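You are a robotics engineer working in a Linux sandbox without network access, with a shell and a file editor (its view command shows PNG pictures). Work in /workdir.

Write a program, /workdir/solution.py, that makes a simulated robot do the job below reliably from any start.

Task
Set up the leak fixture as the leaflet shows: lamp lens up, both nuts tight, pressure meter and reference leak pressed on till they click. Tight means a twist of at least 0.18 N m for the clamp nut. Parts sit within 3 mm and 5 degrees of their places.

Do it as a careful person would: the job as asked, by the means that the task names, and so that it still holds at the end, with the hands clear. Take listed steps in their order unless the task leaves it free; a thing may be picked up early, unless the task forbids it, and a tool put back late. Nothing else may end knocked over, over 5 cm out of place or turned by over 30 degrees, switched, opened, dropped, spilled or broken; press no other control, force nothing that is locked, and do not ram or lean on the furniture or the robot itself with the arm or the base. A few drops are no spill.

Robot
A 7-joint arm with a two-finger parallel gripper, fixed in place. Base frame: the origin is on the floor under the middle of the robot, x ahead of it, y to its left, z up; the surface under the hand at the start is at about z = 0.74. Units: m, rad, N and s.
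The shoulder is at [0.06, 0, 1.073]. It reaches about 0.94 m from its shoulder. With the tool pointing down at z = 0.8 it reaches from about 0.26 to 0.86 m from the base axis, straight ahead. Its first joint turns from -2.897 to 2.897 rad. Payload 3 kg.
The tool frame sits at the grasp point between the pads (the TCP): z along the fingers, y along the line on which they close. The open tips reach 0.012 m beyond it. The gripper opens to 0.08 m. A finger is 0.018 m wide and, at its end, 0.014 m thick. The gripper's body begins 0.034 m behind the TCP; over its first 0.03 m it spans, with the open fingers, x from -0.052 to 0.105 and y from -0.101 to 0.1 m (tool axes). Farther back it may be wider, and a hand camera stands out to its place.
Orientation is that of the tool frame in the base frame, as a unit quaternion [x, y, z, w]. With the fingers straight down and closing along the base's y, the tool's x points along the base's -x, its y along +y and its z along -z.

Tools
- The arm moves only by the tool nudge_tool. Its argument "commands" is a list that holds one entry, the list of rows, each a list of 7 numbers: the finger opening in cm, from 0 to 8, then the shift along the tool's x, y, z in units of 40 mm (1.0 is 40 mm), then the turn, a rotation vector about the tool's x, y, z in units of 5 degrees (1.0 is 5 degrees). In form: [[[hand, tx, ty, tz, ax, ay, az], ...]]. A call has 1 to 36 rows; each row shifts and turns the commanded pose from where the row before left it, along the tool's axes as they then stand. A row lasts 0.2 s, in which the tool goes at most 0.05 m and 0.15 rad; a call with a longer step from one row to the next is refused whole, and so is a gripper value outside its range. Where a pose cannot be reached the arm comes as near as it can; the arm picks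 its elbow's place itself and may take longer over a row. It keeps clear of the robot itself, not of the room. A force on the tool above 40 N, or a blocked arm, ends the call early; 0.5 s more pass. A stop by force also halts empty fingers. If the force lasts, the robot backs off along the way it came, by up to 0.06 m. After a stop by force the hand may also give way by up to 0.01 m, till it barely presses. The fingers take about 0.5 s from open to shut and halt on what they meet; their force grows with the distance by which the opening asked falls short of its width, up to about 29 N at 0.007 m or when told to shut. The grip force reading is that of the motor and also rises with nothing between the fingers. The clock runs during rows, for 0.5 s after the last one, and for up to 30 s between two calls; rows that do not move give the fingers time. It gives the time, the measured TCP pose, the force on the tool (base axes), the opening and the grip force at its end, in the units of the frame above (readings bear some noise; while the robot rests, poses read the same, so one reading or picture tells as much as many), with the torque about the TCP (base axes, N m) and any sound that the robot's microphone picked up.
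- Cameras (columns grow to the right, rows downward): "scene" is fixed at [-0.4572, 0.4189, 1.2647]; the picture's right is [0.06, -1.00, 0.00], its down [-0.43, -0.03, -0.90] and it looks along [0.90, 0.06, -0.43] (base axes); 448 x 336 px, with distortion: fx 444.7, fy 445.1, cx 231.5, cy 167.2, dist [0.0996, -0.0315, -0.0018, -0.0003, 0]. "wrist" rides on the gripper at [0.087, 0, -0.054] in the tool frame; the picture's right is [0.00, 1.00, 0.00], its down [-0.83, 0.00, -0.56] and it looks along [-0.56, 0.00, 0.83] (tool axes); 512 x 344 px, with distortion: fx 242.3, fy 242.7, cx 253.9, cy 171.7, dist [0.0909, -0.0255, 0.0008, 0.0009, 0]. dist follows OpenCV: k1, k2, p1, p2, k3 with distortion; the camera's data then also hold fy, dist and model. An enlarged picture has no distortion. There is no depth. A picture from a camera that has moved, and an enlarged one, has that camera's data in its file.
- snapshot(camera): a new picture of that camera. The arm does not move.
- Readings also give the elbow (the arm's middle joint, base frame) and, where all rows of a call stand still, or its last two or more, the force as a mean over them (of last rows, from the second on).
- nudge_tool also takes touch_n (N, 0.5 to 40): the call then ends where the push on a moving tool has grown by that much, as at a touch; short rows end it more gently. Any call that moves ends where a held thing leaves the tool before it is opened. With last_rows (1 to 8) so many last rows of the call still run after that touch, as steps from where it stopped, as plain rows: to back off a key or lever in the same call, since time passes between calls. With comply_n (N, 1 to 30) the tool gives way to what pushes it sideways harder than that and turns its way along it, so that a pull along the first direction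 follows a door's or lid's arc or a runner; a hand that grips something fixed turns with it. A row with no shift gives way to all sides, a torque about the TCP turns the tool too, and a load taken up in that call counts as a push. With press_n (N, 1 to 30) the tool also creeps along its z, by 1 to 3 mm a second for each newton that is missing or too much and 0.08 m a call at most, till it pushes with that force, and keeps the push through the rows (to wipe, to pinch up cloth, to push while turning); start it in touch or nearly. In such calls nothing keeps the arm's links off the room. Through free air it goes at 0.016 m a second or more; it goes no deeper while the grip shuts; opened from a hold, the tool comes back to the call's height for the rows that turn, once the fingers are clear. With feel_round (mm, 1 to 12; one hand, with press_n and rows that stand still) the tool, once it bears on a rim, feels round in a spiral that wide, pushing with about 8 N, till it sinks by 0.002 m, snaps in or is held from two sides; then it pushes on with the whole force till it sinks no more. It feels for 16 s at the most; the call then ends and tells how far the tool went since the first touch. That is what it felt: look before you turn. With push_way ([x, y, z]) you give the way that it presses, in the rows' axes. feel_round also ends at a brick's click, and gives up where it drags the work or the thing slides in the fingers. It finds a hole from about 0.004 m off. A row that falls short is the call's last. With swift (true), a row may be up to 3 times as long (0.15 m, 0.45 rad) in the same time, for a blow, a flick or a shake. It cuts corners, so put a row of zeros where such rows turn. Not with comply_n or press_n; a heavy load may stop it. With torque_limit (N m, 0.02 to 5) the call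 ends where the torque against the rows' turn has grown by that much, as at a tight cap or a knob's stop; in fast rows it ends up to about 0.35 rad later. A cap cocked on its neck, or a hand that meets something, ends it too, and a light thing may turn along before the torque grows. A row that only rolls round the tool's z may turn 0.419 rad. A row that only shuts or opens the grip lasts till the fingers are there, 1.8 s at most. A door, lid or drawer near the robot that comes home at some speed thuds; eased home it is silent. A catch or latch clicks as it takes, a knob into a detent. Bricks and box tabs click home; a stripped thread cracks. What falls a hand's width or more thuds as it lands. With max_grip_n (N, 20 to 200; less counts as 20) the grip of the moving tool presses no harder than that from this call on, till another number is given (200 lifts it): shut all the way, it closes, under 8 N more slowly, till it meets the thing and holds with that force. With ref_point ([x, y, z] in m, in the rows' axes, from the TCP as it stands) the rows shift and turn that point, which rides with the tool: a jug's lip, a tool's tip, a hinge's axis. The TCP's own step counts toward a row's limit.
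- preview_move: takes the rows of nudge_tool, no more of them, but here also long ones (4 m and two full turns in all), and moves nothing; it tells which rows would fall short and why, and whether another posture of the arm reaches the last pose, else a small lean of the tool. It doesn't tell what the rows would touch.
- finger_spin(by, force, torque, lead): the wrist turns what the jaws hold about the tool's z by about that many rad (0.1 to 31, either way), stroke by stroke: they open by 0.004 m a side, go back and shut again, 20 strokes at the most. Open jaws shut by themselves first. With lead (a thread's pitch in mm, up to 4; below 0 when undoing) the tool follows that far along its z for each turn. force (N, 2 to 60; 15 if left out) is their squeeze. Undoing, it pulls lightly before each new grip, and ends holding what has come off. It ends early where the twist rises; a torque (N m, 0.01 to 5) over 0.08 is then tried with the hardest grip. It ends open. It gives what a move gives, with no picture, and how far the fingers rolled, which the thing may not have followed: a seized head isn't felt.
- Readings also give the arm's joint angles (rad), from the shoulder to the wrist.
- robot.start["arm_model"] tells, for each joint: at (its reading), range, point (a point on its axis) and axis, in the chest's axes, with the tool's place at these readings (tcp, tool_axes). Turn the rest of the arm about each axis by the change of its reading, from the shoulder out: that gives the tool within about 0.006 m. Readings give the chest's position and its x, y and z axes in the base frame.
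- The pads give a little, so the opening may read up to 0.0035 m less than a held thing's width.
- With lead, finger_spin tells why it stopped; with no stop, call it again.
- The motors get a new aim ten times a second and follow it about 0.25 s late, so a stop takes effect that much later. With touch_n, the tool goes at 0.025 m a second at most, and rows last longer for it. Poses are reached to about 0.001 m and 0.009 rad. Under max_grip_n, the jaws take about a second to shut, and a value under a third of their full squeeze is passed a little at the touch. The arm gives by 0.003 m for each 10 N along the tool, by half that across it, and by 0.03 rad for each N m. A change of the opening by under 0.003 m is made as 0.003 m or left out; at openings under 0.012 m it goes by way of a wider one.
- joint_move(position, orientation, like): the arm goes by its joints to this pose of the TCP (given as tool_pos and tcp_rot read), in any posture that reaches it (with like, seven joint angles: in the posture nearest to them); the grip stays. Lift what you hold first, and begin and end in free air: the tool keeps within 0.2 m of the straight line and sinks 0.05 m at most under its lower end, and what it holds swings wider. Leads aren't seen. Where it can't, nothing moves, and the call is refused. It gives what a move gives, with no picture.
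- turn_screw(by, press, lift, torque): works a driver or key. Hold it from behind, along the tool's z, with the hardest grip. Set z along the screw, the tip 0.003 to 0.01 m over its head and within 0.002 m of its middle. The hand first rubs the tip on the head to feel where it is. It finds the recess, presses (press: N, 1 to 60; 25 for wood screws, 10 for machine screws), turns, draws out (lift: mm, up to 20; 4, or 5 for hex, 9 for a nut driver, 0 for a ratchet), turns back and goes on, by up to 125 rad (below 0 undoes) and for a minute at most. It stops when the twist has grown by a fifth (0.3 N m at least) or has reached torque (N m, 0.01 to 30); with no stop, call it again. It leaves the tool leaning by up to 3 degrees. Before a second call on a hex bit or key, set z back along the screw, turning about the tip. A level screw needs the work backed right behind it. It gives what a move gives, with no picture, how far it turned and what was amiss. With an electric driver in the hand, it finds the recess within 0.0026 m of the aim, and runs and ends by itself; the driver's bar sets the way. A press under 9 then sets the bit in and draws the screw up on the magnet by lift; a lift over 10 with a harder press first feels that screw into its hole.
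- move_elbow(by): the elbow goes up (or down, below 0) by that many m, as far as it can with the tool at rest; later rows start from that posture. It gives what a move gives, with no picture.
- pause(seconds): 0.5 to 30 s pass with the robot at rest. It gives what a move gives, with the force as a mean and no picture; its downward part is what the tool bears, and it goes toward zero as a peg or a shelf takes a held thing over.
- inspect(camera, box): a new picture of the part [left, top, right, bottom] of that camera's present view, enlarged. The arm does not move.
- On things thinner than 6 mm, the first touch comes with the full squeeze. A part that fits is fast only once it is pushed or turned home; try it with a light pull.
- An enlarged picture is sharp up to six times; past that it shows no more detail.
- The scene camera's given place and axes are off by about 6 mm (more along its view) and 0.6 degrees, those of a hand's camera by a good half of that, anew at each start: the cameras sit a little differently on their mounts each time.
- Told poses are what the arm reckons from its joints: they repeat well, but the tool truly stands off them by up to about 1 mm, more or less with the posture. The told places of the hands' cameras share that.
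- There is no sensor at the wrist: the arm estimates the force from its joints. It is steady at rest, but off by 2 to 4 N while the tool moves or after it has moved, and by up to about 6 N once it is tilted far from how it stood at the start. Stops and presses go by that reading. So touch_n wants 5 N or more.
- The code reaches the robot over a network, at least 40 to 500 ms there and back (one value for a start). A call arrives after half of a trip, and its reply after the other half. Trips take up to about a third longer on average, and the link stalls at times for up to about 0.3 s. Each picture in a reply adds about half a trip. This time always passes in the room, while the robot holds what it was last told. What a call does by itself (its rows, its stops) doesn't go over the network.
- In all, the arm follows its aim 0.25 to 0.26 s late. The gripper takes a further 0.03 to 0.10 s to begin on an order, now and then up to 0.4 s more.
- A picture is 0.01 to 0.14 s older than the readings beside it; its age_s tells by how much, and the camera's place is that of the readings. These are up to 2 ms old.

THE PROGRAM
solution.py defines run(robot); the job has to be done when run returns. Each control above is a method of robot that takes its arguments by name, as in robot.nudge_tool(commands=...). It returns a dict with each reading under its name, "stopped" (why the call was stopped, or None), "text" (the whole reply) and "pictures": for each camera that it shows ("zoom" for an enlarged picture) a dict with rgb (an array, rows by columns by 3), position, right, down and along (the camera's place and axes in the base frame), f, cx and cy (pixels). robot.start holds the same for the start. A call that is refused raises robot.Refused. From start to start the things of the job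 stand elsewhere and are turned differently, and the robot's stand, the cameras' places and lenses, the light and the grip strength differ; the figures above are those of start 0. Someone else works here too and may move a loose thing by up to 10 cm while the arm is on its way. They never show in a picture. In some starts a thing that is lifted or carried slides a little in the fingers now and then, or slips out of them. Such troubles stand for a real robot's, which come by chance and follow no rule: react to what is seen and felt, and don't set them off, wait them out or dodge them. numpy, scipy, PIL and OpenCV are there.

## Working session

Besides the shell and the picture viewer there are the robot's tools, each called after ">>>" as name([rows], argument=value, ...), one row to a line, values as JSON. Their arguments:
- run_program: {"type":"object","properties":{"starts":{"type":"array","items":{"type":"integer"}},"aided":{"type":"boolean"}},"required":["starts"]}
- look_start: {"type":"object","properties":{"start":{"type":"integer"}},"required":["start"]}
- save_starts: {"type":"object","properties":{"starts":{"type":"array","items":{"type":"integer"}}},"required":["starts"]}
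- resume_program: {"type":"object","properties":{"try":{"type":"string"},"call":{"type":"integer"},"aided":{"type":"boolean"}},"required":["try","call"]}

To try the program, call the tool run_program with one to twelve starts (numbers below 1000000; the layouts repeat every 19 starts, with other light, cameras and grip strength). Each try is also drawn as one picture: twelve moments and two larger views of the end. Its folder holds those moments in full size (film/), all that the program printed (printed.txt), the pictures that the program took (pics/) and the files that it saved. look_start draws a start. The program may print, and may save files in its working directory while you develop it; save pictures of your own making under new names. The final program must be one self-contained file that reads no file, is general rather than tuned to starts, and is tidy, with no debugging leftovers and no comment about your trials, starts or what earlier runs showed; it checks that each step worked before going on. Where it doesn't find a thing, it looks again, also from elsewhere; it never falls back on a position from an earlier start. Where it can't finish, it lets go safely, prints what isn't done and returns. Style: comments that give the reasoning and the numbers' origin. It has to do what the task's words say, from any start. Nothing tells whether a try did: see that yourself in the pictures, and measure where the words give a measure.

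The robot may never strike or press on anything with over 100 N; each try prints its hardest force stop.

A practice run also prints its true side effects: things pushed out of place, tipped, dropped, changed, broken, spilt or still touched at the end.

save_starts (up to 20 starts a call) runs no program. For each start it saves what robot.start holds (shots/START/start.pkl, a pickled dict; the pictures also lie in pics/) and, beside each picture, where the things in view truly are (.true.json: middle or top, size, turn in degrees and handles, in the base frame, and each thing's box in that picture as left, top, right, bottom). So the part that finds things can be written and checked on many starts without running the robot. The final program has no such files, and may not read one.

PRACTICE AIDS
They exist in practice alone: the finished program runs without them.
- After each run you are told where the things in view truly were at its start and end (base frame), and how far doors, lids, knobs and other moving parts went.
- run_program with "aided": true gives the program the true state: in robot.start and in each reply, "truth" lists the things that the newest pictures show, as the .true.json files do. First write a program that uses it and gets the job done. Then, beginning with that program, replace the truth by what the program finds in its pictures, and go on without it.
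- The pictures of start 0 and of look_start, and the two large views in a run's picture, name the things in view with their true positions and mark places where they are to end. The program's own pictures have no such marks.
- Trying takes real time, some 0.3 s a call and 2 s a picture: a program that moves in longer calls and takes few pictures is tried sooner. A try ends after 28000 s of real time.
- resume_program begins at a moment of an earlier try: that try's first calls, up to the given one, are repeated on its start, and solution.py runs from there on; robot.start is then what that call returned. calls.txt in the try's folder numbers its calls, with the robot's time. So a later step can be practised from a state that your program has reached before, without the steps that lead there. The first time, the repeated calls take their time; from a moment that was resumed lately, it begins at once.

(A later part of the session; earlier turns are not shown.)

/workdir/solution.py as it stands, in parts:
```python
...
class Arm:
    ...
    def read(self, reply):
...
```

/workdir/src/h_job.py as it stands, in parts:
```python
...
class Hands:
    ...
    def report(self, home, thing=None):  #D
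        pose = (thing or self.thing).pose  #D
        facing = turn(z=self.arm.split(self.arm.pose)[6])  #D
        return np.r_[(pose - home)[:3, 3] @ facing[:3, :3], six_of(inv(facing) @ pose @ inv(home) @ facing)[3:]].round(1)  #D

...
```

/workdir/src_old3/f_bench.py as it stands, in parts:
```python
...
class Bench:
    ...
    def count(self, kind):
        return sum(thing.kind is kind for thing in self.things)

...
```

```bash
cd /workdir && sed -n 1381,1740p solution.py
```

```text
        hiding += [solid for thing in self.things if thing.rest is None for solid in thing.solids()]
        picture = picture.without([solid.grown(1) for solid in hiding if solid.distance(point[None]) < size])
        rivals = [rival for rival in self.unfitted() if rival.colours[0] == kind.colours[0]]
        pose, score, kind, rest = recognise(rivals, picture, point, 18.0)
        needed = SURE if self.misses < 2 else CERTAIN  # a likeness may have misled
        if score < needed or not picture.frames(surround(placed(kind.solids, pose), -3)):
            return
        same = sorted((thing for thing in self.things if thing.kind is kind and thing.rest is not None),
                      key=lambda thing: gap(thing.pose, pose))
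        if same and (gap(same[0].pose, pose) < 15 or kind not in self.missing() and score > CERTAIN):
            same[0].pose, same[0].rest = pose, rest
        elif kind in self.missing():
            self.things.append(Thing(kind, pose, rest))
        if kind is RING:
            self.gauge_rest(picture, pose)

    def gauge_rest(self, picture, ring):
        """A ring that lies high is on its rest, which shows as a block that hides the mat."""
        foot = shift(*ring[:2, 3], ring[2, 3] - REST_HEIGHT)
        is_high = abs(foot[2, 3] - self.table) < 4 and tilt_of(ring) < 5
        if is_high and (self.seal_rest is None or not 6 < gap(self.seal_rest, ring) < 20):
            points, covered = surround(SEAL_REST, -1), ~colours(picture)['mat']
            poses = [foot @ turn(z=yaw) for yaw in range(0, 180, 2)]
            shares = np.array([share(picture, covered, apply(pose, points)) for pose in poses])
            self.seal_rest = poses[gaussian_filter1d(shares, 2.0, mode='wrap').argmax()]

    def gauge(self, thing):
        """Measure a loose part from close by. If it isn't there any more, forget it and return False."""
        kind, before, others = thing.kind, thing.pose, self.solids(but=thing)
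        picture = self.arm.look(surround(thing.solids(), 16))
        if thing.rest is None:
            thing.pose, score = self.refit(thing, picture, [thing.pose])
        else:
            points, eye = surround(thing.solids(), 0)[::7], picture.camera[:3, 3]
            picture = picture.without([solid.grown(1) for solid in others
                                       if hidden(points, eye, [solid]).any() and not self.bears(solid, kind)])
            point, lying = self.level((before @ inv(thing.rest))[:3, 3]), is_lying(before)
            if kind is RING or thing.has_tumbled():  # how these rest is easily mistaken from afar
                thing.pose, score, _, thing.rest = recognise([kind], picture, point, 14.0)
            else:
                yaws = bearing(before[:3, 2 if lying else 0]) + np.arange(-10, 11, 2.0)
                thing.pose, score = locate(kind, thing.rest, picture, point, 14.0,
                                           yaws if lying or kind.period == 180 else None)
        if score < CERTAIN:  # it may lean on something
            pose, free = best_of(settle(kind, [picture], guess, others) for guess in (thing.pose, before))
            if free > max(CERTAIN, score + 0.1):
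                thing.pose, score, thing.rest = pose, free, None
        self.misses = self.misses + 1 if score < SURE else 0
        if score < SURE:
            self.forget(thing)
        elif kind is RING and thing.rest is not None:
            self.gauge_rest(picture, thing.pose)
        return score >= SURE

    def refit(self, thing, picture, guesses):
        """The pose of a part on the fixture, from the best of some guesses, and its score."""
        kind = thing.kind
        outline = unhidden(kind.outline, guesses[0], self.solids(but=thing))
        if kind is NUT:
            guesses = [search(outline, [picture], [guess @ turn(z=yaw) for yaw in range(-10, 10, 2)],
                              grid(5, 0.5, UP, 0 * UP), 0.4) for guess in guesses]
        return best_of(fit(outline, [picture], guess, [2, 2, 3, 2, 2, 2]) for guess in guesses)

    def mat_share(self, points):
        """The greatest share of these points at which a view from above has shown bare mat."""
        return max(share(view, mat, points) for view, mat in zip(self.views, self.mats))


# ---------------------------------------------------------------------------
# Choosing how to hold a part. The hand points straight down where it can, and
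# leans to reach far, to stand up what lies, or to keep clear of something.
# Choices are weighed by a cost, in which a millimetre of lost room counts 1.
# ---------------------------------------------------------------------------

PAD = 8.0      # the pads bear from 5 to 11 mm beyond the TCP, and the tips touch at 13
SPARE = 14.0   # the jaws open this much wider than the part
PITCHES = (0, 15, 25, -15, -25, -35, -45)  # beyond these the camera or the black box meets the mat


def leaning(tool):
    """An attitude of the hand, and how far under the TCP the mat has to be to leave it 7 mm and the fingers 1 mm."""
    return tool, min(lowest(placed(HAND, tool)) - 7, lowest(placed(fingers(0, 0), tool)) - 1)


LEANS = [leaning(hand(0, pitch)) for pitch in range(-60, 41, 2)]
ROLLS = [leaning(hand(0) @ turn(x=roll)) for roll in (-45, 45)]  # on edge, the bar tips over at 30 degrees


@dataclass(eq=False)
class Place:
    """Where a part belongs."""
    name: str
    kind: Kind
    seat: np.ndarray   # in the fixture's frame
    lead: float        # this far above that, the part first meets its guides
    play: float = 0.0  # the fingers may stop short by this much, for it slides home by itself


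NUT_PLACES = (Place('nut on the blue side', NUT, shift(x=-POST_X, z=STUD_TOP - 9), 9.0),  # where the thread begins
              Place('nut on the red side', NUT, shift(x=POST_X, z=STUD_TOP - 9), 9.0))
# In the leaflet's order. The bell, 30 mm high, carries the bar, and first meets the lamp's top.
PLACES = (Place('nest', NEST, shift(z=PLATE_TOP), DOWEL_TOP - PLATE_TOP),
          Place('seal ring', RING, shift(z=PLATE_TOP + NEST_DECK), NEST_TOP - NEST_DECK, 12.0),
          Place('lamp', LAMP, shift(z=PLATE_TOP + NEST_FLOOR), NEST_TOP - NEST_FLOOR, 10.0),
          Place('bell', BELL, shift(z=BAR_SEAT - 30), 18.5),
          Place('bar', BAR, shift(z=BAR_SEAT), STUD_TOP - BAR_SEAT),
          *NUT_PLACES,
          Place('pressure meter', METER, shift(-PORT_X, PORT_Y, PORT_TOP), NIPPLE_TOP - PORT_TOP),
          Place('reference leak', LEAK, shift(PORT_X, PORT_Y, PORT_TOP), NIPPLE_TOP - PORT_TOP))


@dataclass(eq=False)
class Grip:
    tool: np.ndarray
    hold: np.ndarray  # the part's pose in the tool frame, once the jaws have shut on it
    width: float      # between the pads, then
    opening: float
    family: tuple     # the grips of a family differ only by a turn that leaves the part looking the same
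    cost: float
    skew: float = 0.0
    drag: tuple = (0.0, 0.0, 0.0)  # the open fingers shift the part this far before they shut


def cheapest(options, judge):
    """Of pairs of cost and option, the one that costs least once `judge` has added to that."""
    winner, least = None, np.inf
    for cost, option in sorted(options, key=lambda pair: pair[0]):
        if cost >= least:
            break
        cost += judge(option)
        if cost < least:
            winner, least = option, cost
    return winner, least


def dip(pitch):
    """How far the lowest corner of the fingers lies under the middle between the pads."""
    return 5 * np.cos(np.radians(pitch)) + 9 * np.sin(np.radians(abs(pitch)))


def ring_grips(ring, seal_rest):
    """One finger inside the wall and one outside: deep, with the wall over free air, or just by the tips.
    To make room for the inner finger, the ring is drawn over the side of its rest, but not so far that it tips off."""
    is_on_rest = bool(seal_rest is not None and gap(seal_rest, ring.pose) < 20 and tilt_of(ring.pose) < 5)
    for facing, side, pitch in itertools.product(range(0, 360, 15), (1, -1), (0, 15, 22, 30, -15, -22)):
        across = 27.0 * side * hand(facing)[:3, 1]
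        wall = ring.pose @ shift(*across)
        if ring.rest is None:  # it hangs on the collar, and the pads level it as they shut
            wall = shift(*wall[:3, 3]) @ turn(z=bearing(wall[:3, 0]))
        shallow, deep = dip(pitch) + 0.6, dip(pitch) - 3.5  # held any deeper, the ring would jam on the collar
        for height, drag, cost in [(shallow, 0, 30), (deep, 0, 0)] + [(deep, 6, 0), (deep, 12, 0)] * is_on_rest:
            attitude = shift(z=height) @ hand(facing, pitch) @ shift(z=-PAD)
            aside = drag * heading(bearing(wall[:3, :3] @ across))
            if not drag or abs(apply(inv(seal_rest), ring.pose[:3, 3] + aside)[1]) < SEAL_REST[0].half[1]:
                yield Grip(shift(*aside) @ wall @ attitude, inv(shift(*across) @ attitude), RING.width, 13.0,
                           (side, pitch, height), cost + abs(pitch) / 3, drag=aside)


def hooked(hold):
    """The pose of a held ring from the collar's rim, when the inner finger touches that and the far side
    dips 4 mm under it. On the ring's 59 mm, each degree of tilt lowers the far side by a millimetre."""
    toward = turn(z=bearing(apply(inv(hold), [0, 0, PAD])))
    tilt = 5.0 - lowest(placed(fingers(4, 4), inv(hold)))
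    return toward @ shift(x=-1.5, z=tilt / 2 - 4) @ turn(y=-tilt) @ inv(toward)


def grip_points(thing, awry):
    """Where a part may be taken: how far along its x and how far above its waist, and what that costs. A tumbled
    nest is taken nearer to one end, or that would meet the gripper's body, and the collar the fingers. Taken higher
    up, it can be had from between the posts; the bar can be had by an end that sticks out."""
    if thing.kind is NEST and thing.has_tumbled():
        points = [(35, 0, 0), (35, 18, 10)] if thing.is_on_edge() else [(15, 0, 0), (30, 0, 20)]
    else:
        points = [(0, 0, 0)] + [(45, 0, 60)] * (thing.kind is BAR and awry)
    return sorted({(side * along, rise, cost) for along, rise, cost in points for side in (1, -1)})


def grips_of(thing, table, awry):
    """The ways to take a part. With `awry`, also those that only serve to lay it elsewhere: the jaws may turn it."""
    kind, frame, tumbled = thing.kind, thing.waist(), thing.has_tumbled()
    floor = max(table, lowest(thing.solids()) + NEST_DECK * (kind is NEST and not tumbled))
    is_oblong = kind is BAR or is_lying(thing.pose) or kind is NEST and tumbled
    most = {LEAK: 45, BAR: 30}.get(kind, 0) * (awry and is_oblong)
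    facings, pitches = (0, 180) if is_oblong else range(0, 360, 10), PITCHES + (30, -50) * tumbled
    for facing, pitch, skew, (along, rise, cost) in itertools.product(facings, pitches, range(-most, most + 1, 15),
                                                                      grip_points(thing, awry)):
        opening = thing.width() / np.cos(np.radians(skew)) + 18 * np.tan(np.radians(abs(skew))) + SPARE
        middle = shift(*along * thing.pose[:3, 0] + rise * UP) @ frame
        middle = raised(middle, max(0.0, floor + 1.7 + dip(pitch) - middle[2, 3]))
        attitude = hand(facing, pitch) @ shift(z=-PAD)
        cost += abs(pitch) / 3 + abs(skew) / 2 + 20 * (kind is BAR and pitch > 15)  # then the bar blinds the camera
        is_flat = kind is NUT and pitch > 15  # seen edge on, its distance is too unsure for hitting the stud
        if opening <= 80 and (awry or not is_flat):
            yield Grip(middle @ turn(z=skew) @ attitude, inv(middle @ attitude) @ thing.pose, thing.width(), opening,
                       (pitch, facing if is_oblong else facing % 180 * (kind is NEST), along, rise), cost, skew)


def end_grips(thing):
    """A round part that has rolled up against something can still be taken out by its two ends."""
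    length = thing.kind.height()
    middle = shift(*apply(thing.pose, length / 2 * UP)) @ turn(z=bearing(thing.pose[:3, 2]))
    for facing, pitch in itertools.product((90, 270), PITCHES):
        rise = max(0.0, lowest(thing.solids()) + 1.7 + dip(pitch) - middle[2, 3])
        tool = raised(middle, rise) @ hand(facing, pitch) @ shift(z=-PAD)
        yield Grip(tool, inv(tool) @ thing.pose, length, length + SPARE, (pitch, facing), 40 + abs(pitch) / 3)


def nearest_rest(kind, hold, tilt=0.0):
    """How to set down a held part as nearly at this tilt as the hand can lean without meeting the mat. From taking
    to letting go that makes some 80 degrees, so what is upside down takes two goes. Sideways the hand is too wide
    to lean so near the mat: a nest or bar that stood on edge is let go from up to 30 mm above it."""
    held, rests = surround(placed(kind.solids, hold), 0), []
    for tool, depth in LEANS + ROLLS * (kind.period == 180):
        points = apply(tool, held)
        if points[:, 2].min() < depth or abs(tool[0, 2]) < 0.01:
            rest = shift(*-points[:, :2].mean(0), -min(points[:, 2].min(), depth)) @ tool @ hold
            rests.append((abs(tilt_of(rest) - tilt) - tilt_of(tool) / 10, rest))  # other things equal, upright
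    return min(rests, key=lambda pair: pair[0])[1]


class Planner:
    def __init__(self, bench):
        self.bench, self.arm = bench, bench.arm
        self.tried = []  # where the hand has taken and set down parts: what has to be done again has not served

    def staleness(self, tool):
        """It costs as much as all the room to repeat a pose, so that a second try is made another way."""
        changes = [six_of(inv(other) @ tool) for other in self.tried]
        return 15 * sum(np.linalg.norm(change[:3]) < 10 and np.linalg.norm(change[3:]) < 12 for change in changes)

    def twist(self, tool):
        """It costs a little to turn the hand away from the middle of the last joint's range."""
        return abs(self.arm.split(tool)[6] - self.arm.outward(tool[:3, 3])) / 40

    def stretch(self, tool):
        """With the elbow at 1 rad the arm has 25 mm of reach left, at 0.75 rad only 7 mm."""
        joints = self.arm.posture(tool)
        return np.inf if joints is None else 30 * max(0.0, 1.0 - joints[3]) + 100 * max(0.0, 0.75 - joints[3])

    def trouble(self, tool, thing, opening, play=0.0):
        """What a pose for taking or letting go costs in lack of room and in stretch."""
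        room = self.bench.room(tool, thing.width(), opening, thing, play)
        return 15 - room + self.stretch(tool) if room > 5.5 else np.inf

    def delivery(self, thing, hold, place):
        """The turn about the upright with which a part so held best goes on its seat, or None, and its cost."""
        seat = raised(self.bench.seat(place), place.lead * (thing.kind is RING))
        holding = hooked(hold) @ inv(hold) if thing.kind is RING else inv(hold)
        others = self.bench.solids(but=thing)

        def judge(yaw):
            tool = seat @ turn(z=yaw) @ holding
            cost = self.trouble(tool, thing, thing.width() + 10, place.play)
            if cost == np.inf:
                return cost
            points = apply(raised(seat, place.lead), surround(thing.kind.solids, 0)[::5])
            return cost + 30 * hidden(points, (raised(tool, place.lead) @ self.arm.camera)[:3, 3], others).mean()

        yaws = (0, 180) if thing.kind.period == 180 else range(0, 360, 8)
        return cheapest([(self.twist(seat @ turn(z=yaw) @ holding), yaw) for yaw in yaws], judge)

    def grip(self, thing, place=None):
        """The best way to take a part so that it can go straight to this place, or to take it at all."""
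        deliveries = {}
        if place is not None and thing.has_tumbled():
            return None, np.inf

        def judge(grip):
            if deliveries.get(grip.family) == np.inf:
                return np.inf
            cost = self.trouble(grip.tool, thing, grip.opening)
            if cost < np.inf and np.any(grip.drag):
                cost += self.stretch(shift(*-grip.drag) @ grip.tool)
            if cost == np.inf or clearance(HAND, placed(thing.kind.solids, grip.hold), 5.0) < 5:
                return np.inf
            if grip.skew and clearance(placed(thing.kind.solids, grip.tool @ grip.hold),
                                       self.bench.solids(but=thing), 5.0) < 5:
                return np.inf
            if place is not None and grip.family not in deliveries:
                deliveries[grip.family] = self.delivery(thing, grip.hold, place)[1]
            if thing.has_tumbled() and grip.family not in deliveries:
                deliveries[grip.family] = 1.5 * tilt_of(nearest_rest(thing.kind, grip.hold))
            return cost + deliveries.get(grip.family, 0.0)

        if thing.kind is RING:
            grips = list(ring_grips(thing, self.bench.seal_rest))
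        else:
            grips = list(grips_of(thing, self.bench.table, awry=place is None))
            if place is None and thing.kind.period != 180 and is_lying(thing.pose):
                grips += end_grips(thing)
        options = [(grip.cost + self.twist(grip.tool) + self.staleness(grip.tool), grip) for grip in grips]
        return cheapest(options, judge)

    def draw(self, thing):
        """A pose with the shut fingertips on a part's top, and a shift that brings it nearer and into the open."""
        arm, bench = self.arm, self.bench
        out, others = arm.outward(thing.middle()), bench.solids(but=thing)
        top = np.r_[thing.middle()[:2], surround(thing.solids(), 0)[:, 2].max()]
        # Leaning tips bear 5 mm short of the pads' middle. Near the part's edge they may tip it up.
        tools = [(2 * short + abs(pitch) / 10, shift(*top + (5 - short) * np.sign(pitch) * heading(facing))
                  @ shift(z=dip(pitch)) @ hand(facing, pitch) @ shift(z=-PAD))
                 for short in (0, 4, 8) for pitch in (30, 35, *PITCHES)
                 for facing in out + np.arange(0, 360, 7.5)]
        tool = cheapest(tools, lambda tool: self.trouble(raised(tool, -3), thing, 0.0))[0]

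        def judge(way):
            parts = [shift(*part * way) for part in (0.33, 0.67, 1)]
            room = min(clearance(placed(thing.solids(), raised(part, 6)), others, 30.0) for part in parts)
            return 30 - room + max(self.trouble(part @ tool, thing, 0.0) for part in parts) if room > 4 else np.inf

        # Out to 700 mm the hand can lean any way, and 110 mm from the plate its body can turn any way.
        plate, mat = placed(FIXTURE, bench.fixture)[0], np.r_[top[:2], bench.table] + grid(80, 10.0)
        ways = [length * heading(out + aside) for length in (40, 60, 80, 100) for aside in range(0, 360, 15)]
        ways = [(max(arm.radius(top + way), 700) / 2 - min(plate.distance((top + way)[None]), 110) / 3, way)
                for way in ways if bench.mat_share(mat + 2 * way) > 0.3]  # not toward the table's edge
        way = None if tool is None else cheapest(ways, judge)[0]
        if way is None:
            raise Failure(f'the {thing.kind.name} is out of reach')
        return tool, way

    def spare_spot(self, thing, hold, rest, place):
        """A pose on the bare mat in which the held part can be set down and then taken as its place needs, or None."""
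        arm, bench, held = self.arm, self.bench, thing.pose
        size = max(solid.half.max() for solid in thing.kind.solids)
        disc = grid(size + 20, 10.0)
        out = arm.outward(bench.fixture[:3, 3])
        spots = [arm.shoulder * [1, 1, 0] + bench.table * UP + radius * heading(out + aside)
                 for radius in range(440, 701, 20) for aside in range(-40, 41, 3)]
        others = bench.solids(but=thing)
        spots = [spot for spot in spots if min(solid.distance(spot[None] + 10 * UP) for solid in others) > size + 45]
        # The way there is shorter, and lower, if it doesn't lead over the fixture.
        plate = placed(FIXTURE, bench.fixture)[0]
        spots.sort(key=lambda spot: np.linalg.norm(spot - held[:3, 3])
                   + 200 * (plate.distance(np.linspace(spot, np.r_[held[:2, 3], spot[2]], 20)) < size))

        def judge(pose):
            cost = self.trouble(pose @ inv(hold), thing, max(thing.width(), arm.opening) + 10, max(place.play, 4.0))
            if cost < np.inf and (thing.kind.period == 180 or is_lying(rest)):
                thing.pose = pose
                cost += np.clip(self.grip(thing, None if thing.has_tumbled() else place)[1] - 25, 0, 100)
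                thing.pose = held
            return cost

        tried, best, least = [], None, np.inf
        for spot in spots:
            if len(tried) > 12 or least < 15:
                break
            if all(np.linalg.norm(spot - other) > 45 for other in tried) and bench.mat_share(spot + disc) > 0.97:
                tried.append(spot)
                poses = [shift(*spot) @ turn(z=yaw) @ rest for yaw in range(0, 360, 30)]
                costs = [self.twist(pose @ inv(hold)) + self.staleness(pose @ inv(hold)) for pose in poses]
                pose, cost = cheapest(zip(costs, poses), judge)
                best, least = (pose, cost) if cost < least else (best, least)
        if best is not None:
            self.tried.append(best @ inv(hold))
        return best


# ---------------------------------------------------------------------------
# Taking parts and putting them in place.
```

```bash
cd /workdir && sed -n 1741,2102p solution.py
```

```text
# ---------------------------------------------------------------------------

HOVER = 60.0  # from this far above its grip, the camera sees a part whole, clear of the fingers
CLICKING = (METER, LEAK)
TIGHT = 0.3   # N m: well over the 0.18 asked for, and under the 0.45 at which the fingers slip


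class Hands:
    def __init__(self, bench):
        self.bench, self.arm, self.planner = bench, bench.arm, Planner(bench)
        self.thing = self.hold = None  # what is in the fingers, and its pose in the tool frame
        self.rest = None               # how that lay on the mat
        self.visited = None            # the last place to which a part was carried

    def install(self, place):
        """Fit the part that belongs in a place. False if it only had to be laid ready for that."""
        return self.has_settled(place) or self.fetch(place) and self.put_in(place)

    def is_holding(self):
        return self.thing is not None and self.arm.opening > self.thing.kind.width / 3

    def recover(self, place):
        """Get the hand empty and into the clear."""
        if self.is_holding():
            self.lay_aside(place)
            return
        if self.thing is not None:
            self.thing.pose = self.arm.pose @ self.hold
            self.bench.forget(self.thing)
            self.thing = self.hold = None
        self.arm.move(raised(self.arm.pose, 50), 12.0)

    def withdraw(self):
        """End with an empty hand, well above the work. What is still held is lowered till it rests."""
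        arm, bench = self.arm, self.bench
        if self.is_holding():
            arm.move(raised(arm.pose, bench.table - arm.pose[2, 3]), 4.0, touch_n=6)
            self.let_go()
        arm.move(raised(arm.pose, 50), 12.0)
        arm.jaws = 80.0
        bench.travel(bench.station(arm.outward(arm.pose[:3, 3]), 420))

    # -- taking

    def fetch(self, place):
        """Take a part for a place. Where it lies badly for that, lay it elsewhere instead and return False."""
        things = self.bench.loose(place.kind)
        for goal in (place, None):
            plans = [(*self.planner.grip(thing, goal), thing) for thing in things]
            grip, _, thing = min(plans, key=lambda plan: plan[1])
            if grip is not None:
                self.take(thing, grip)
                if goal is None:
                    self.lay_aside(place)
                return goal is not None
        self.draw_near(things[0])
        return False

    def draw_near(self, thing):
        """No grip suits the part: press the shut fingertips on its top and draw it over the mat."""
        arm, bench = self.arm, self.bench
        tool, way = self.planner.draw(thing)
        arm.jaws, planned = 0.0, thing.pose
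        bench.travel(raised(tool, HOVER))
        bench.note(arm.look())
        if not bench.gauge(thing) or gap(thing.pose, planned) > 10:
            raise Trouble('it is not where it was')
        arm.move(raised(thing.pose @ inv(planned) @ tool, 6), 12.0)
        arm.press(8, 6)
        arm.nudge([shift(*part * way) @ arm.aim for part in np.linspace(0, 1, 21)[1:]], press_n=8,
                  push_way=(-UP @ arm.aim[:3, :3]).tolist())
        arm.aim = arm.pose
        arm.move(raised(arm.pose, HOVER), 12.0)
        thing.pose = shift(*way) @ thing.pose
        bench.gauge(thing)

    def take(self, thing, grip):
        """Measure a part from just above its grip, shut the jaws on it, and lift it a little."""
        arm, bench, kind = self.arm, self.bench, thing.kind
        planned, before, arm.jaws = thing.waist(), thing.pose, grip.opening
        self.planner.tried.append(grip.tool)
        bench.travel(raised(grip.tool, HOVER))
        bench.note(arm.look())
        if not bench.gauge(thing):
            raise Trouble('it is not where it was')
        change = thing.waist() @ inv(planned)
        tool = change @ grip.tool
        error = six_of(inv(grip.tool) @ tool)  # from afar a part is known to some 5 mm; more means another plan
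        if (np.linalg.norm(error[:3]) > 15 or np.linalg.norm(error[3:]) > 12
                or tilt_of(inv(change @ before) @ thing.pose) > 6
                or bench.room(tool, thing.width(), grip.opening, thing, 6.0 * (kind is RING)) < 4):
            raise Trouble('it has to be taken another way')
        closed = change @ grip.tool @ grip.hold  # where it will be once the jaws have shut
        if kind is RING:
            self.straddle(tool, grip.drag, closed)
        else:
            self.descend(tool, thing)
        self.thing, self.rest, thing.rest = thing, thing.rest, None
        self.hold = inv(arm.pose) @ (closed if grip.skew or kind is RING else thing.pose)
        arm.clicked = False
        arm.set_jaws(0, max_grip_n=20 if kind is RING else 200)  # the least and the most that can be asked for
        excess = arm.opening + 0.7 - grip.width  # the pads give a little; what leans on something may not come square
        if abs(excess) > kind.width / 2 or not -3 < excess < (10 if self.rest is None else 3):
            thing.rest, self.thing = self.rest, None
            arm.set_jaws(grip.opening)
            raise Trouble('the fingers did not shut on it')
        arm.move(raised(arm.aim, 12), 6.0)
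        if not self.gauge_hold():
            raise Trouble('it sits badly in the fingers')

    def descend(self, tool, thing):
        """Come down round a part, and centre on it by a last look."""
        arm = self.arm
        arm.move(raised(tool, 26), 16.0)
        if not arm.move(tool, 4.0, touch_n=8) and arm.pose[2, 3] > tool[2, 3] + 2.5:
            raise Trouble('the fingers met something')
        picture = arm.look(surround(thing.solids(), 8))
        outline = unhidden(thing.kind.outline, thing.pose, self.bench.solids(but=thing))
        pose, score = fit(outline, [picture], thing.pose, [2, 2, 0.5, 0, 0, 2])
        if score > SURE:
            error = (tool - arm.pose + pose - thing.pose)[:3, 3]
            thing.pose = pose
            if abs(error @ tool[:3, 0]) > 1.5 or abs(error[2]) > 1.2:
                arm.move(shift(*error) @ arm.aim)
        elif score < SURE / 2 and thing.rest is not None:  # on the fixture, a nut may hide it
            raise Trouble('it is not between the fingers')

    def straddle(self, tool, drag, ring):
        """Get a finger on each side of the ring's wall, draw that aside, and go deeper if there is room."""
        arm = self.arm
        start, normal = shift(*-drag) @ tool, ring[:3, 2]
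        above = max(0.0, 1.5 - lowest(placed(fingers(13, 13), inv(ring) @ tool)))  # the tips pass over the rest
        arm.move(shift(*(above + 8) * normal) @ start, 12.0)
        arm.line_up(shift(*(above + 8) * normal) @ start, [1.5, 1.5, 1.0], 2)
        arm.move(shift(*-8 * normal) @ arm.aim, 2.0, touch_n=6)
        if np.any(drag):  # a little too far and back: a finger that rubs down the wall tips the ring
            arm.move(shift(*drag + 2 * unit(drag)) @ arm.aim, 4.0)
            arm.move(shift(*-2 * unit(drag)) @ arm.aim, 2.0)
        arm.move(shift(*-above * normal) @ arm.aim, 1.5, touch_n=6)

    def gauge_hold(self):
        """Measure how the part sits in the fingers, where it may have slid and swung. False if that isn't clear."""
        arm, kind = self.arm, self.thing.kind
        picture = arm.look(surround(placed(kind.solids, arm.pose @ self.hold), 10))
        self.thing.pose = guess = arm.pose @ self.hold
        pads = arm.pose @ shift(z=PAD)
        outline, best = unhidden(kind.outline, guess, self.bench.solids(but=self.thing)), SURE
        for swings, reach in (((0,), 1.5), (range(-20, 21, 4), 9.0), (range(-20, 21, 5), 17.0)):
            spins = range(-10, 10, 2) if kind in (NEST, NUT) else (0,)
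            poses = [pads @ turn(y=swing) @ inv(pads) @ guess @ turn(z=spin) for swing in swings for spin in spins]
            pose = search(outline, [picture], poses, grid(reach, reach / 9, pads[:3, 0], pads[:3, 2]), reach / 12)
            about = shift(*pose[:3, 3]) @ turn(*six_of(pads)[3:]) if kind is RING else pads
            pose, score = fit(outline, [picture], pose, [2, 2, 2, 2, 3, 2], 3.0, about)
            if score > best:
                best, self.thing.pose, self.hold = score, pose, inv(arm.pose) @ pose
            if best > CERTAIN:
                break
        return best > SURE

    # -- putting

    def carry(self, pose):
        """Bring the held part to a pose. False if it isn't clear there how it sits in the fingers."""
        self.bench.travel(pose @ inv(self.hold), placed(self.thing.kind.solids, self.hold), self.thing, 24.0)
        return self.gauge_hold()

    def let_go(self):
        """Open by 5 mm a side, which the plans have left room for, and rise clear."""
        arm, thing = self.arm, self.thing
        arm.unload()
        thing.pose = arm.pose @ self.hold
        self.thing = self.hold = None
        arm.set_jaws(max(thing.kind.width, arm.opening) + 10)
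        across = arm.pose[:3, 1]
        arm.move(shift(*45 * unit(UP - across[2] * across)) @ arm.aim, 12.0)  # upward, but along the pads

    def lay_aside(self, place):
        """Set the held part down on the mat as it lay. If it had tumbled, or has swung too far in the fingers
        for that, turn it as far as the hand can, and let it fall the rest of the way."""
        arm, bench, thing = self.arm, self.bench, self.thing
        rest = UPRIGHT if self.rest is None or thing.kind is RING else self.rest
        tumbled = thing.kind is not LEAK and tilt_of(rest) > 20
        pose = None if tumbled else self.planner.spare_spot(thing, self.hold, rest, place)
        falls = pose is None
        if falls:
            rest = nearest_rest(thing.kind, self.hold, 0.0 if tumbled else tilt_of(rest))
            pose = self.planner.spare_spot(thing, self.hold, rest, place)
        if pose is None:
            raise Failure(f'there is no room to set the {thing.kind.name} down')
        self.carry(raised(pose, FLOOR))
        bench.note(arm.look())
        if clearance(placed(thing.kind.solids, pose), bench.solids(but=thing), 20.0) < 20:
            raise Trouble('something has come in the way')
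        arm.move(raised(pose, 9) @ inv(self.hold), 12.0)
        arm.move(raised(pose, -4) @ inv(self.hold), 2.0, touch_n=6)
        self.let_go()
        thing.pose, thing.rest = pose, rest
        if falls:  # so it has to be looked for afresh
            bench.forget(thing)
        else:
            bench.gauge(thing)

    def put_in(self, place):
        """Carry the held part over its place, measure both again there, fit it, and see that it sits right."""
        bench, thing, self.visited = self.bench, self.thing, place
        for _ in range(3):
            yaw = self.planner.delivery(thing, self.hold, place)[0]
            if yaw is None or not self.carry(raised(bench.seat(place) @ turn(z=yaw), place.lead + 14)):
                raise Trouble('it sits badly in the fingers')
            bench.gauge_fixture()
            home = bench.seat(place) @ turn(z=yaw)
            if self.hook(place, home) if thing.kind is RING else self.insert(place, home):
                break
        else:
            raise Trouble('it does not go home')
        self.let_go()
        if not self.check(thing, place, yaw):
            raise Trouble('it does not sit right')
        return True

    def has_settled(self, place):
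        """A part that went missing at its place, or sat askew there, may yet have slid home."""
        arm, bench, kind = self.arm, self.bench, place.kind
        astray = [thing for thing in bench.things if thing.kind is kind and thing.rest is None and not thing.place]
        if place is not self.visited or kind in CLICKING or not (astray or kind in bench.missing()):
            return False
        seat = bench.seat(place)
        if not astray:
            astray.append(Thing(kind, seat, None))
            bench.things += astray
        arm.jaws = 60.0
        bench.travel(raised(seat, kind.waist + 65) @ hand(90))
        return self.check(astray[0], place, 0.0)

    def line_up(self, pose, tolerance, tries):
        """Bring the held part to a pose, to within a level tolerance."""
        tool = pose @ inv(self.hold)
        self.arm.move(tool, 6.0)
        self.arm.line_up(tool, [tolerance, tolerance, 2.0], tries)

    def insert(self, place, home):
        """Press the part along its guides, whose tapers lead it in from 1.5 to 2.5 mm off. True if it got home."""
        arm, clicks = self.arm, place.kind in CLICKING
        self.line_up(raised(home, place.lead + 2), 0.7, 4)
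        arm.press(9 if place.kind in (NUT, LAMP) else 12, place.lead + 2)  # the force reads up to 4 to 6 N wrong
        self.gauge_hold()
        entered = self.thing.pose[2, 3] < home[2, 3] + (place.lead / 2 if clicks else place.play + 3.5)
        for newtons in (24, 30) if clicks and entered else ():  # the couplings click at 15 to 20 N
            if not arm.clicked:
                arm.press(newtons, 0)
        return entered and (arm.clicked or not clicks)

    def hook(self, place, home):
        """The inner finger can't pass the collar's rim. So dip the ring's far side over the collar, come down till
        that finger touches the rim, draw the far side snug, and let the ring fall the rest of the way."""
        arm, tilted = self.arm, home @ hooked(self.hold)
        self.line_up(raised(tilted, place.lead + 6.5), 0.7, 5)
        arm.move(raised(arm.aim, -9), 1.5, touch_n=6)
        outward = heading(bearing(apply(arm.pose, [0, 0, PAD]) - home[:3, 3]))
        arm.move(shift(*2.7 * outward + 0.5 * UP) @ arm.pose, 1.0)
        return True

    def check(self, thing, place, yaw):
        """Measure a part that has been let go. It counts as fitted if it sits well within what the task allows."""
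        home = self.bench.fixture @ place.seat @ turn(z=yaw)
        picture = self.arm.look(surround(placed(thing.kind.solids, home), 15))
        guesses = [home, thing.pose]
        if thing.kind is RING:  # it may hang with one side on the collar's rim
            hanging = [home @ turn(z=way) @ shift(x=-26, z=place.lead) @ turn(y=tilt) @ shift(x=27)
                       for way in range(0, 360, 20) for tilt in (0, 5, 10, 15)]
            guesses.append(search(ring_outline, [picture], hanging, grid(4, 1.0)))
        thing.pose, score = self.bench.refit(thing, picture, guesses)
        error = (inv(home) @ thing.pose)[:3, 3]
        if thing.kind is NUT:  # it sinks till its thread bites
            error[2] /= 2
        if thing.kind in CLICKING and (score < SURE or np.linalg.norm(error) < 5):
            thing.pose, thing.place = home, place  # its click has told that more surely than a picture can
        elif score < SURE:
            self.bench.forget(thing)
        elif np.linalg.norm(error) < 2.4 and tilt_of(inv(home) @ thing.pose) < 4:
            thing.place = place
        return thing.place is place


    # -- screwing

    def tighten(self, place):
        """Run a nut down with the fingers and tighten it. True if it then bears on the bar."""
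        arm, bench = self.arm, self.bench
        nut = next(thing for thing in bench.things if thing.place is place)
        stud = np.r_[place.seat[:2, 3], BAR_SEAT + 15.2]  # the nut's foot when it bears on the bar

        def grip():  # the pads on the teeth, the tips 6.5 mm over the nut's foot
            return shift(*apply(bench.fixture, stud)[:2], nut.pose[2, 3] + 19.5) @ hand(arm.outward(nut.middle()))

        arm.jaws = 42.0
        bench.travel(raised(grip(), 32))
        bench.gauge_fixture()
        for _ in range(6):  # the thread takes six turns, a call about three
            arm.move(grip(), 5.0 if arm.pose[2, 3] > grip()[2, 3] + 10 else 16.0)
            arm.line_up(grip(), [0.7, 0.7, 1.5], 3)
            rolled, tight = arm.spin(TIGHT)
            nut.pose = raised(nut.pose, -rolled / (2 * np.pi) * THREAD)
            pose, score = bench.refit(nut, arm.look(surround(nut.solids(), 8)), [nut.pose])
            nut.pose = pose if score > SURE else nut.pose
            height = nut.pose[2, 3] - apply(bench.fixture, stud)[2]
            if tight:
                break
        arm.move(raised(arm.aim, 40), 12.0)
        return tight and height < 1.5


# ---------------------------------------------------------------------------
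# The job.
# ---------------------------------------------------------------------------

TRIES = 15  # for a step; drawing a part near, each go at righting it and each slip take one


def steps_of(hands):
    """The leaflet's steps in their order: a name, the place it concerns, and a function that tells if it worked."""
    steps = [('find the base plate and the parts', None, hands.bench.explore)]
    for place in PLACES:
        steps.append((f'fit the {place.name}', place, partial(hands.install, place)))
        if place is NUT_PLACES[-1]:  # the second nut settles the bar, so the first is gone over again
            steps += [(f'{verb} the {nut.name}', nut, partial(hands.tighten, nut))
                      for verb, nut in zip(('tighten', 'tighten', 'retighten'), NUT_PLACES * 2)]
    return steps


def persist(hands, name, place, action):
    """Do a step, starting it over whenever something goes wrong."""
    troubled = False
    for _ in range(TRIES):
        try:
            if troubled:
                hands.recover(place)
            troubled = False
            if action():
                return
        except (Trouble, hands.arm.robot.Refused) as trouble:
            print(f'{name}: {trouble}')
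            troubled = True
    raise Failure(f'{TRIES} tries came to nothing')


def run(robot):
    hands = Hands(Bench(Arm(robot)))
    steps = steps_of(hands)
    try:
        while steps:
            persist(hands, *steps[0])
            steps.pop(0)
        print('The fixture is set up.')
    except Failure as failure:
        print(f'Stopped: {failure}. Not done: {"; ".join(name for name, _, _ in steps)}.')
    for _ in range(3):
        try:
            hands.withdraw()
            return
        except (Trouble, robot.Refused) as trouble:
            print(f'withdraw: {trouble}')
```

```bash
cd /workdir && cp -r src src_old11 && cp solution.py tmp/solution_083.py && grep -n -B6 -A2 "# -- screwing" src/*.py | head -30; grep -n -A16 "^def run" src/h_run.py; cat build.sh
```

```text
src/h_job.py-302-
src/h_job.py-303-    def report(self, home, thing=None):  #D
src/h_job.py-304-        pose = (thing or self.thing).pose  #D
src/h_job.py-305-        facing = turn(z=self.arm.split(self.arm.pose)[6])  #D
src/h_job.py-306-        return np.r_[(pose - home)[:3, 3] @ facing[:3, :3], six_of(inv(facing) @ pose @ inv(home) @ facing)[3:]].round(1)  #D
src/h_job.py-307-
src/h_job.py:308:    # -- screwing
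src/h_job.py-309-
src/h_job.py-310-    def tighten(self, place):
38:def run(robot):
39-    hands = Hands(Bench(Arm(robot)))
40-    steps = steps_of(hands)
41-    try:
42-        while steps:
43-            persist(hands, *steps[0])
44-            steps.pop(0)
45-        print('The fixture is set up.')
46-    except Failure as failure:
47-        print(f'Stopped: {failure}. Not done: {"; ".join(name for name, _, _ in steps)}.')
48-    for _ in range(3):
49-        try:
50-            hands.withdraw()
51-            return
52-        except (Trouble, robot.Refused) as trouble:
53-            print(f'withdraw: {trouble}')
#!/bin/bash
# build.sh [dev file]  : with a dev file, keeps the debug lines
cd /workdir
if [ -n "$1" ]; then cat src/[a-h]*.py src/y_debug.py src/$1 > solution.py
else cat src/[a-h]*.py | grep -v '#D$' > solution.py; fi
python3 -m py_compile solution.py
```

```bash
cd /workdir && python3 - <<'EOF'
p='src/h_job.py'; s=open(p).read()
a="\n\n    def report(self, home, thing=None):  #D"
assert s.count(a)==1
s=s.replace(a,"\n    #D\n    def report(self, home, thing=None):  #D"); open(p,'w').write(s)
p='src/h_run.py'; s=open(p).read()
a="    except Failure as failure:\n"
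assert s.count(a)==1
s=s.replace(a,"    except Exception as failure:  # whatever has ended the job, the hand still has to let go and get clear\n"); open(p,'w').write(s)
EOF
./build.sh && diff tmp/solution_083.py solution.py; awk 'length>120' solution.py; grep -nE "dbg\(|log\(|#D|RUMMAGED|snap\(" solution.py
```

```text
2024d2023
< 
2095c2094
<     except Failure as failure:
---
>     except Exception as failure:  # whatever has ended the job, the hand still has to let go and get clear
```

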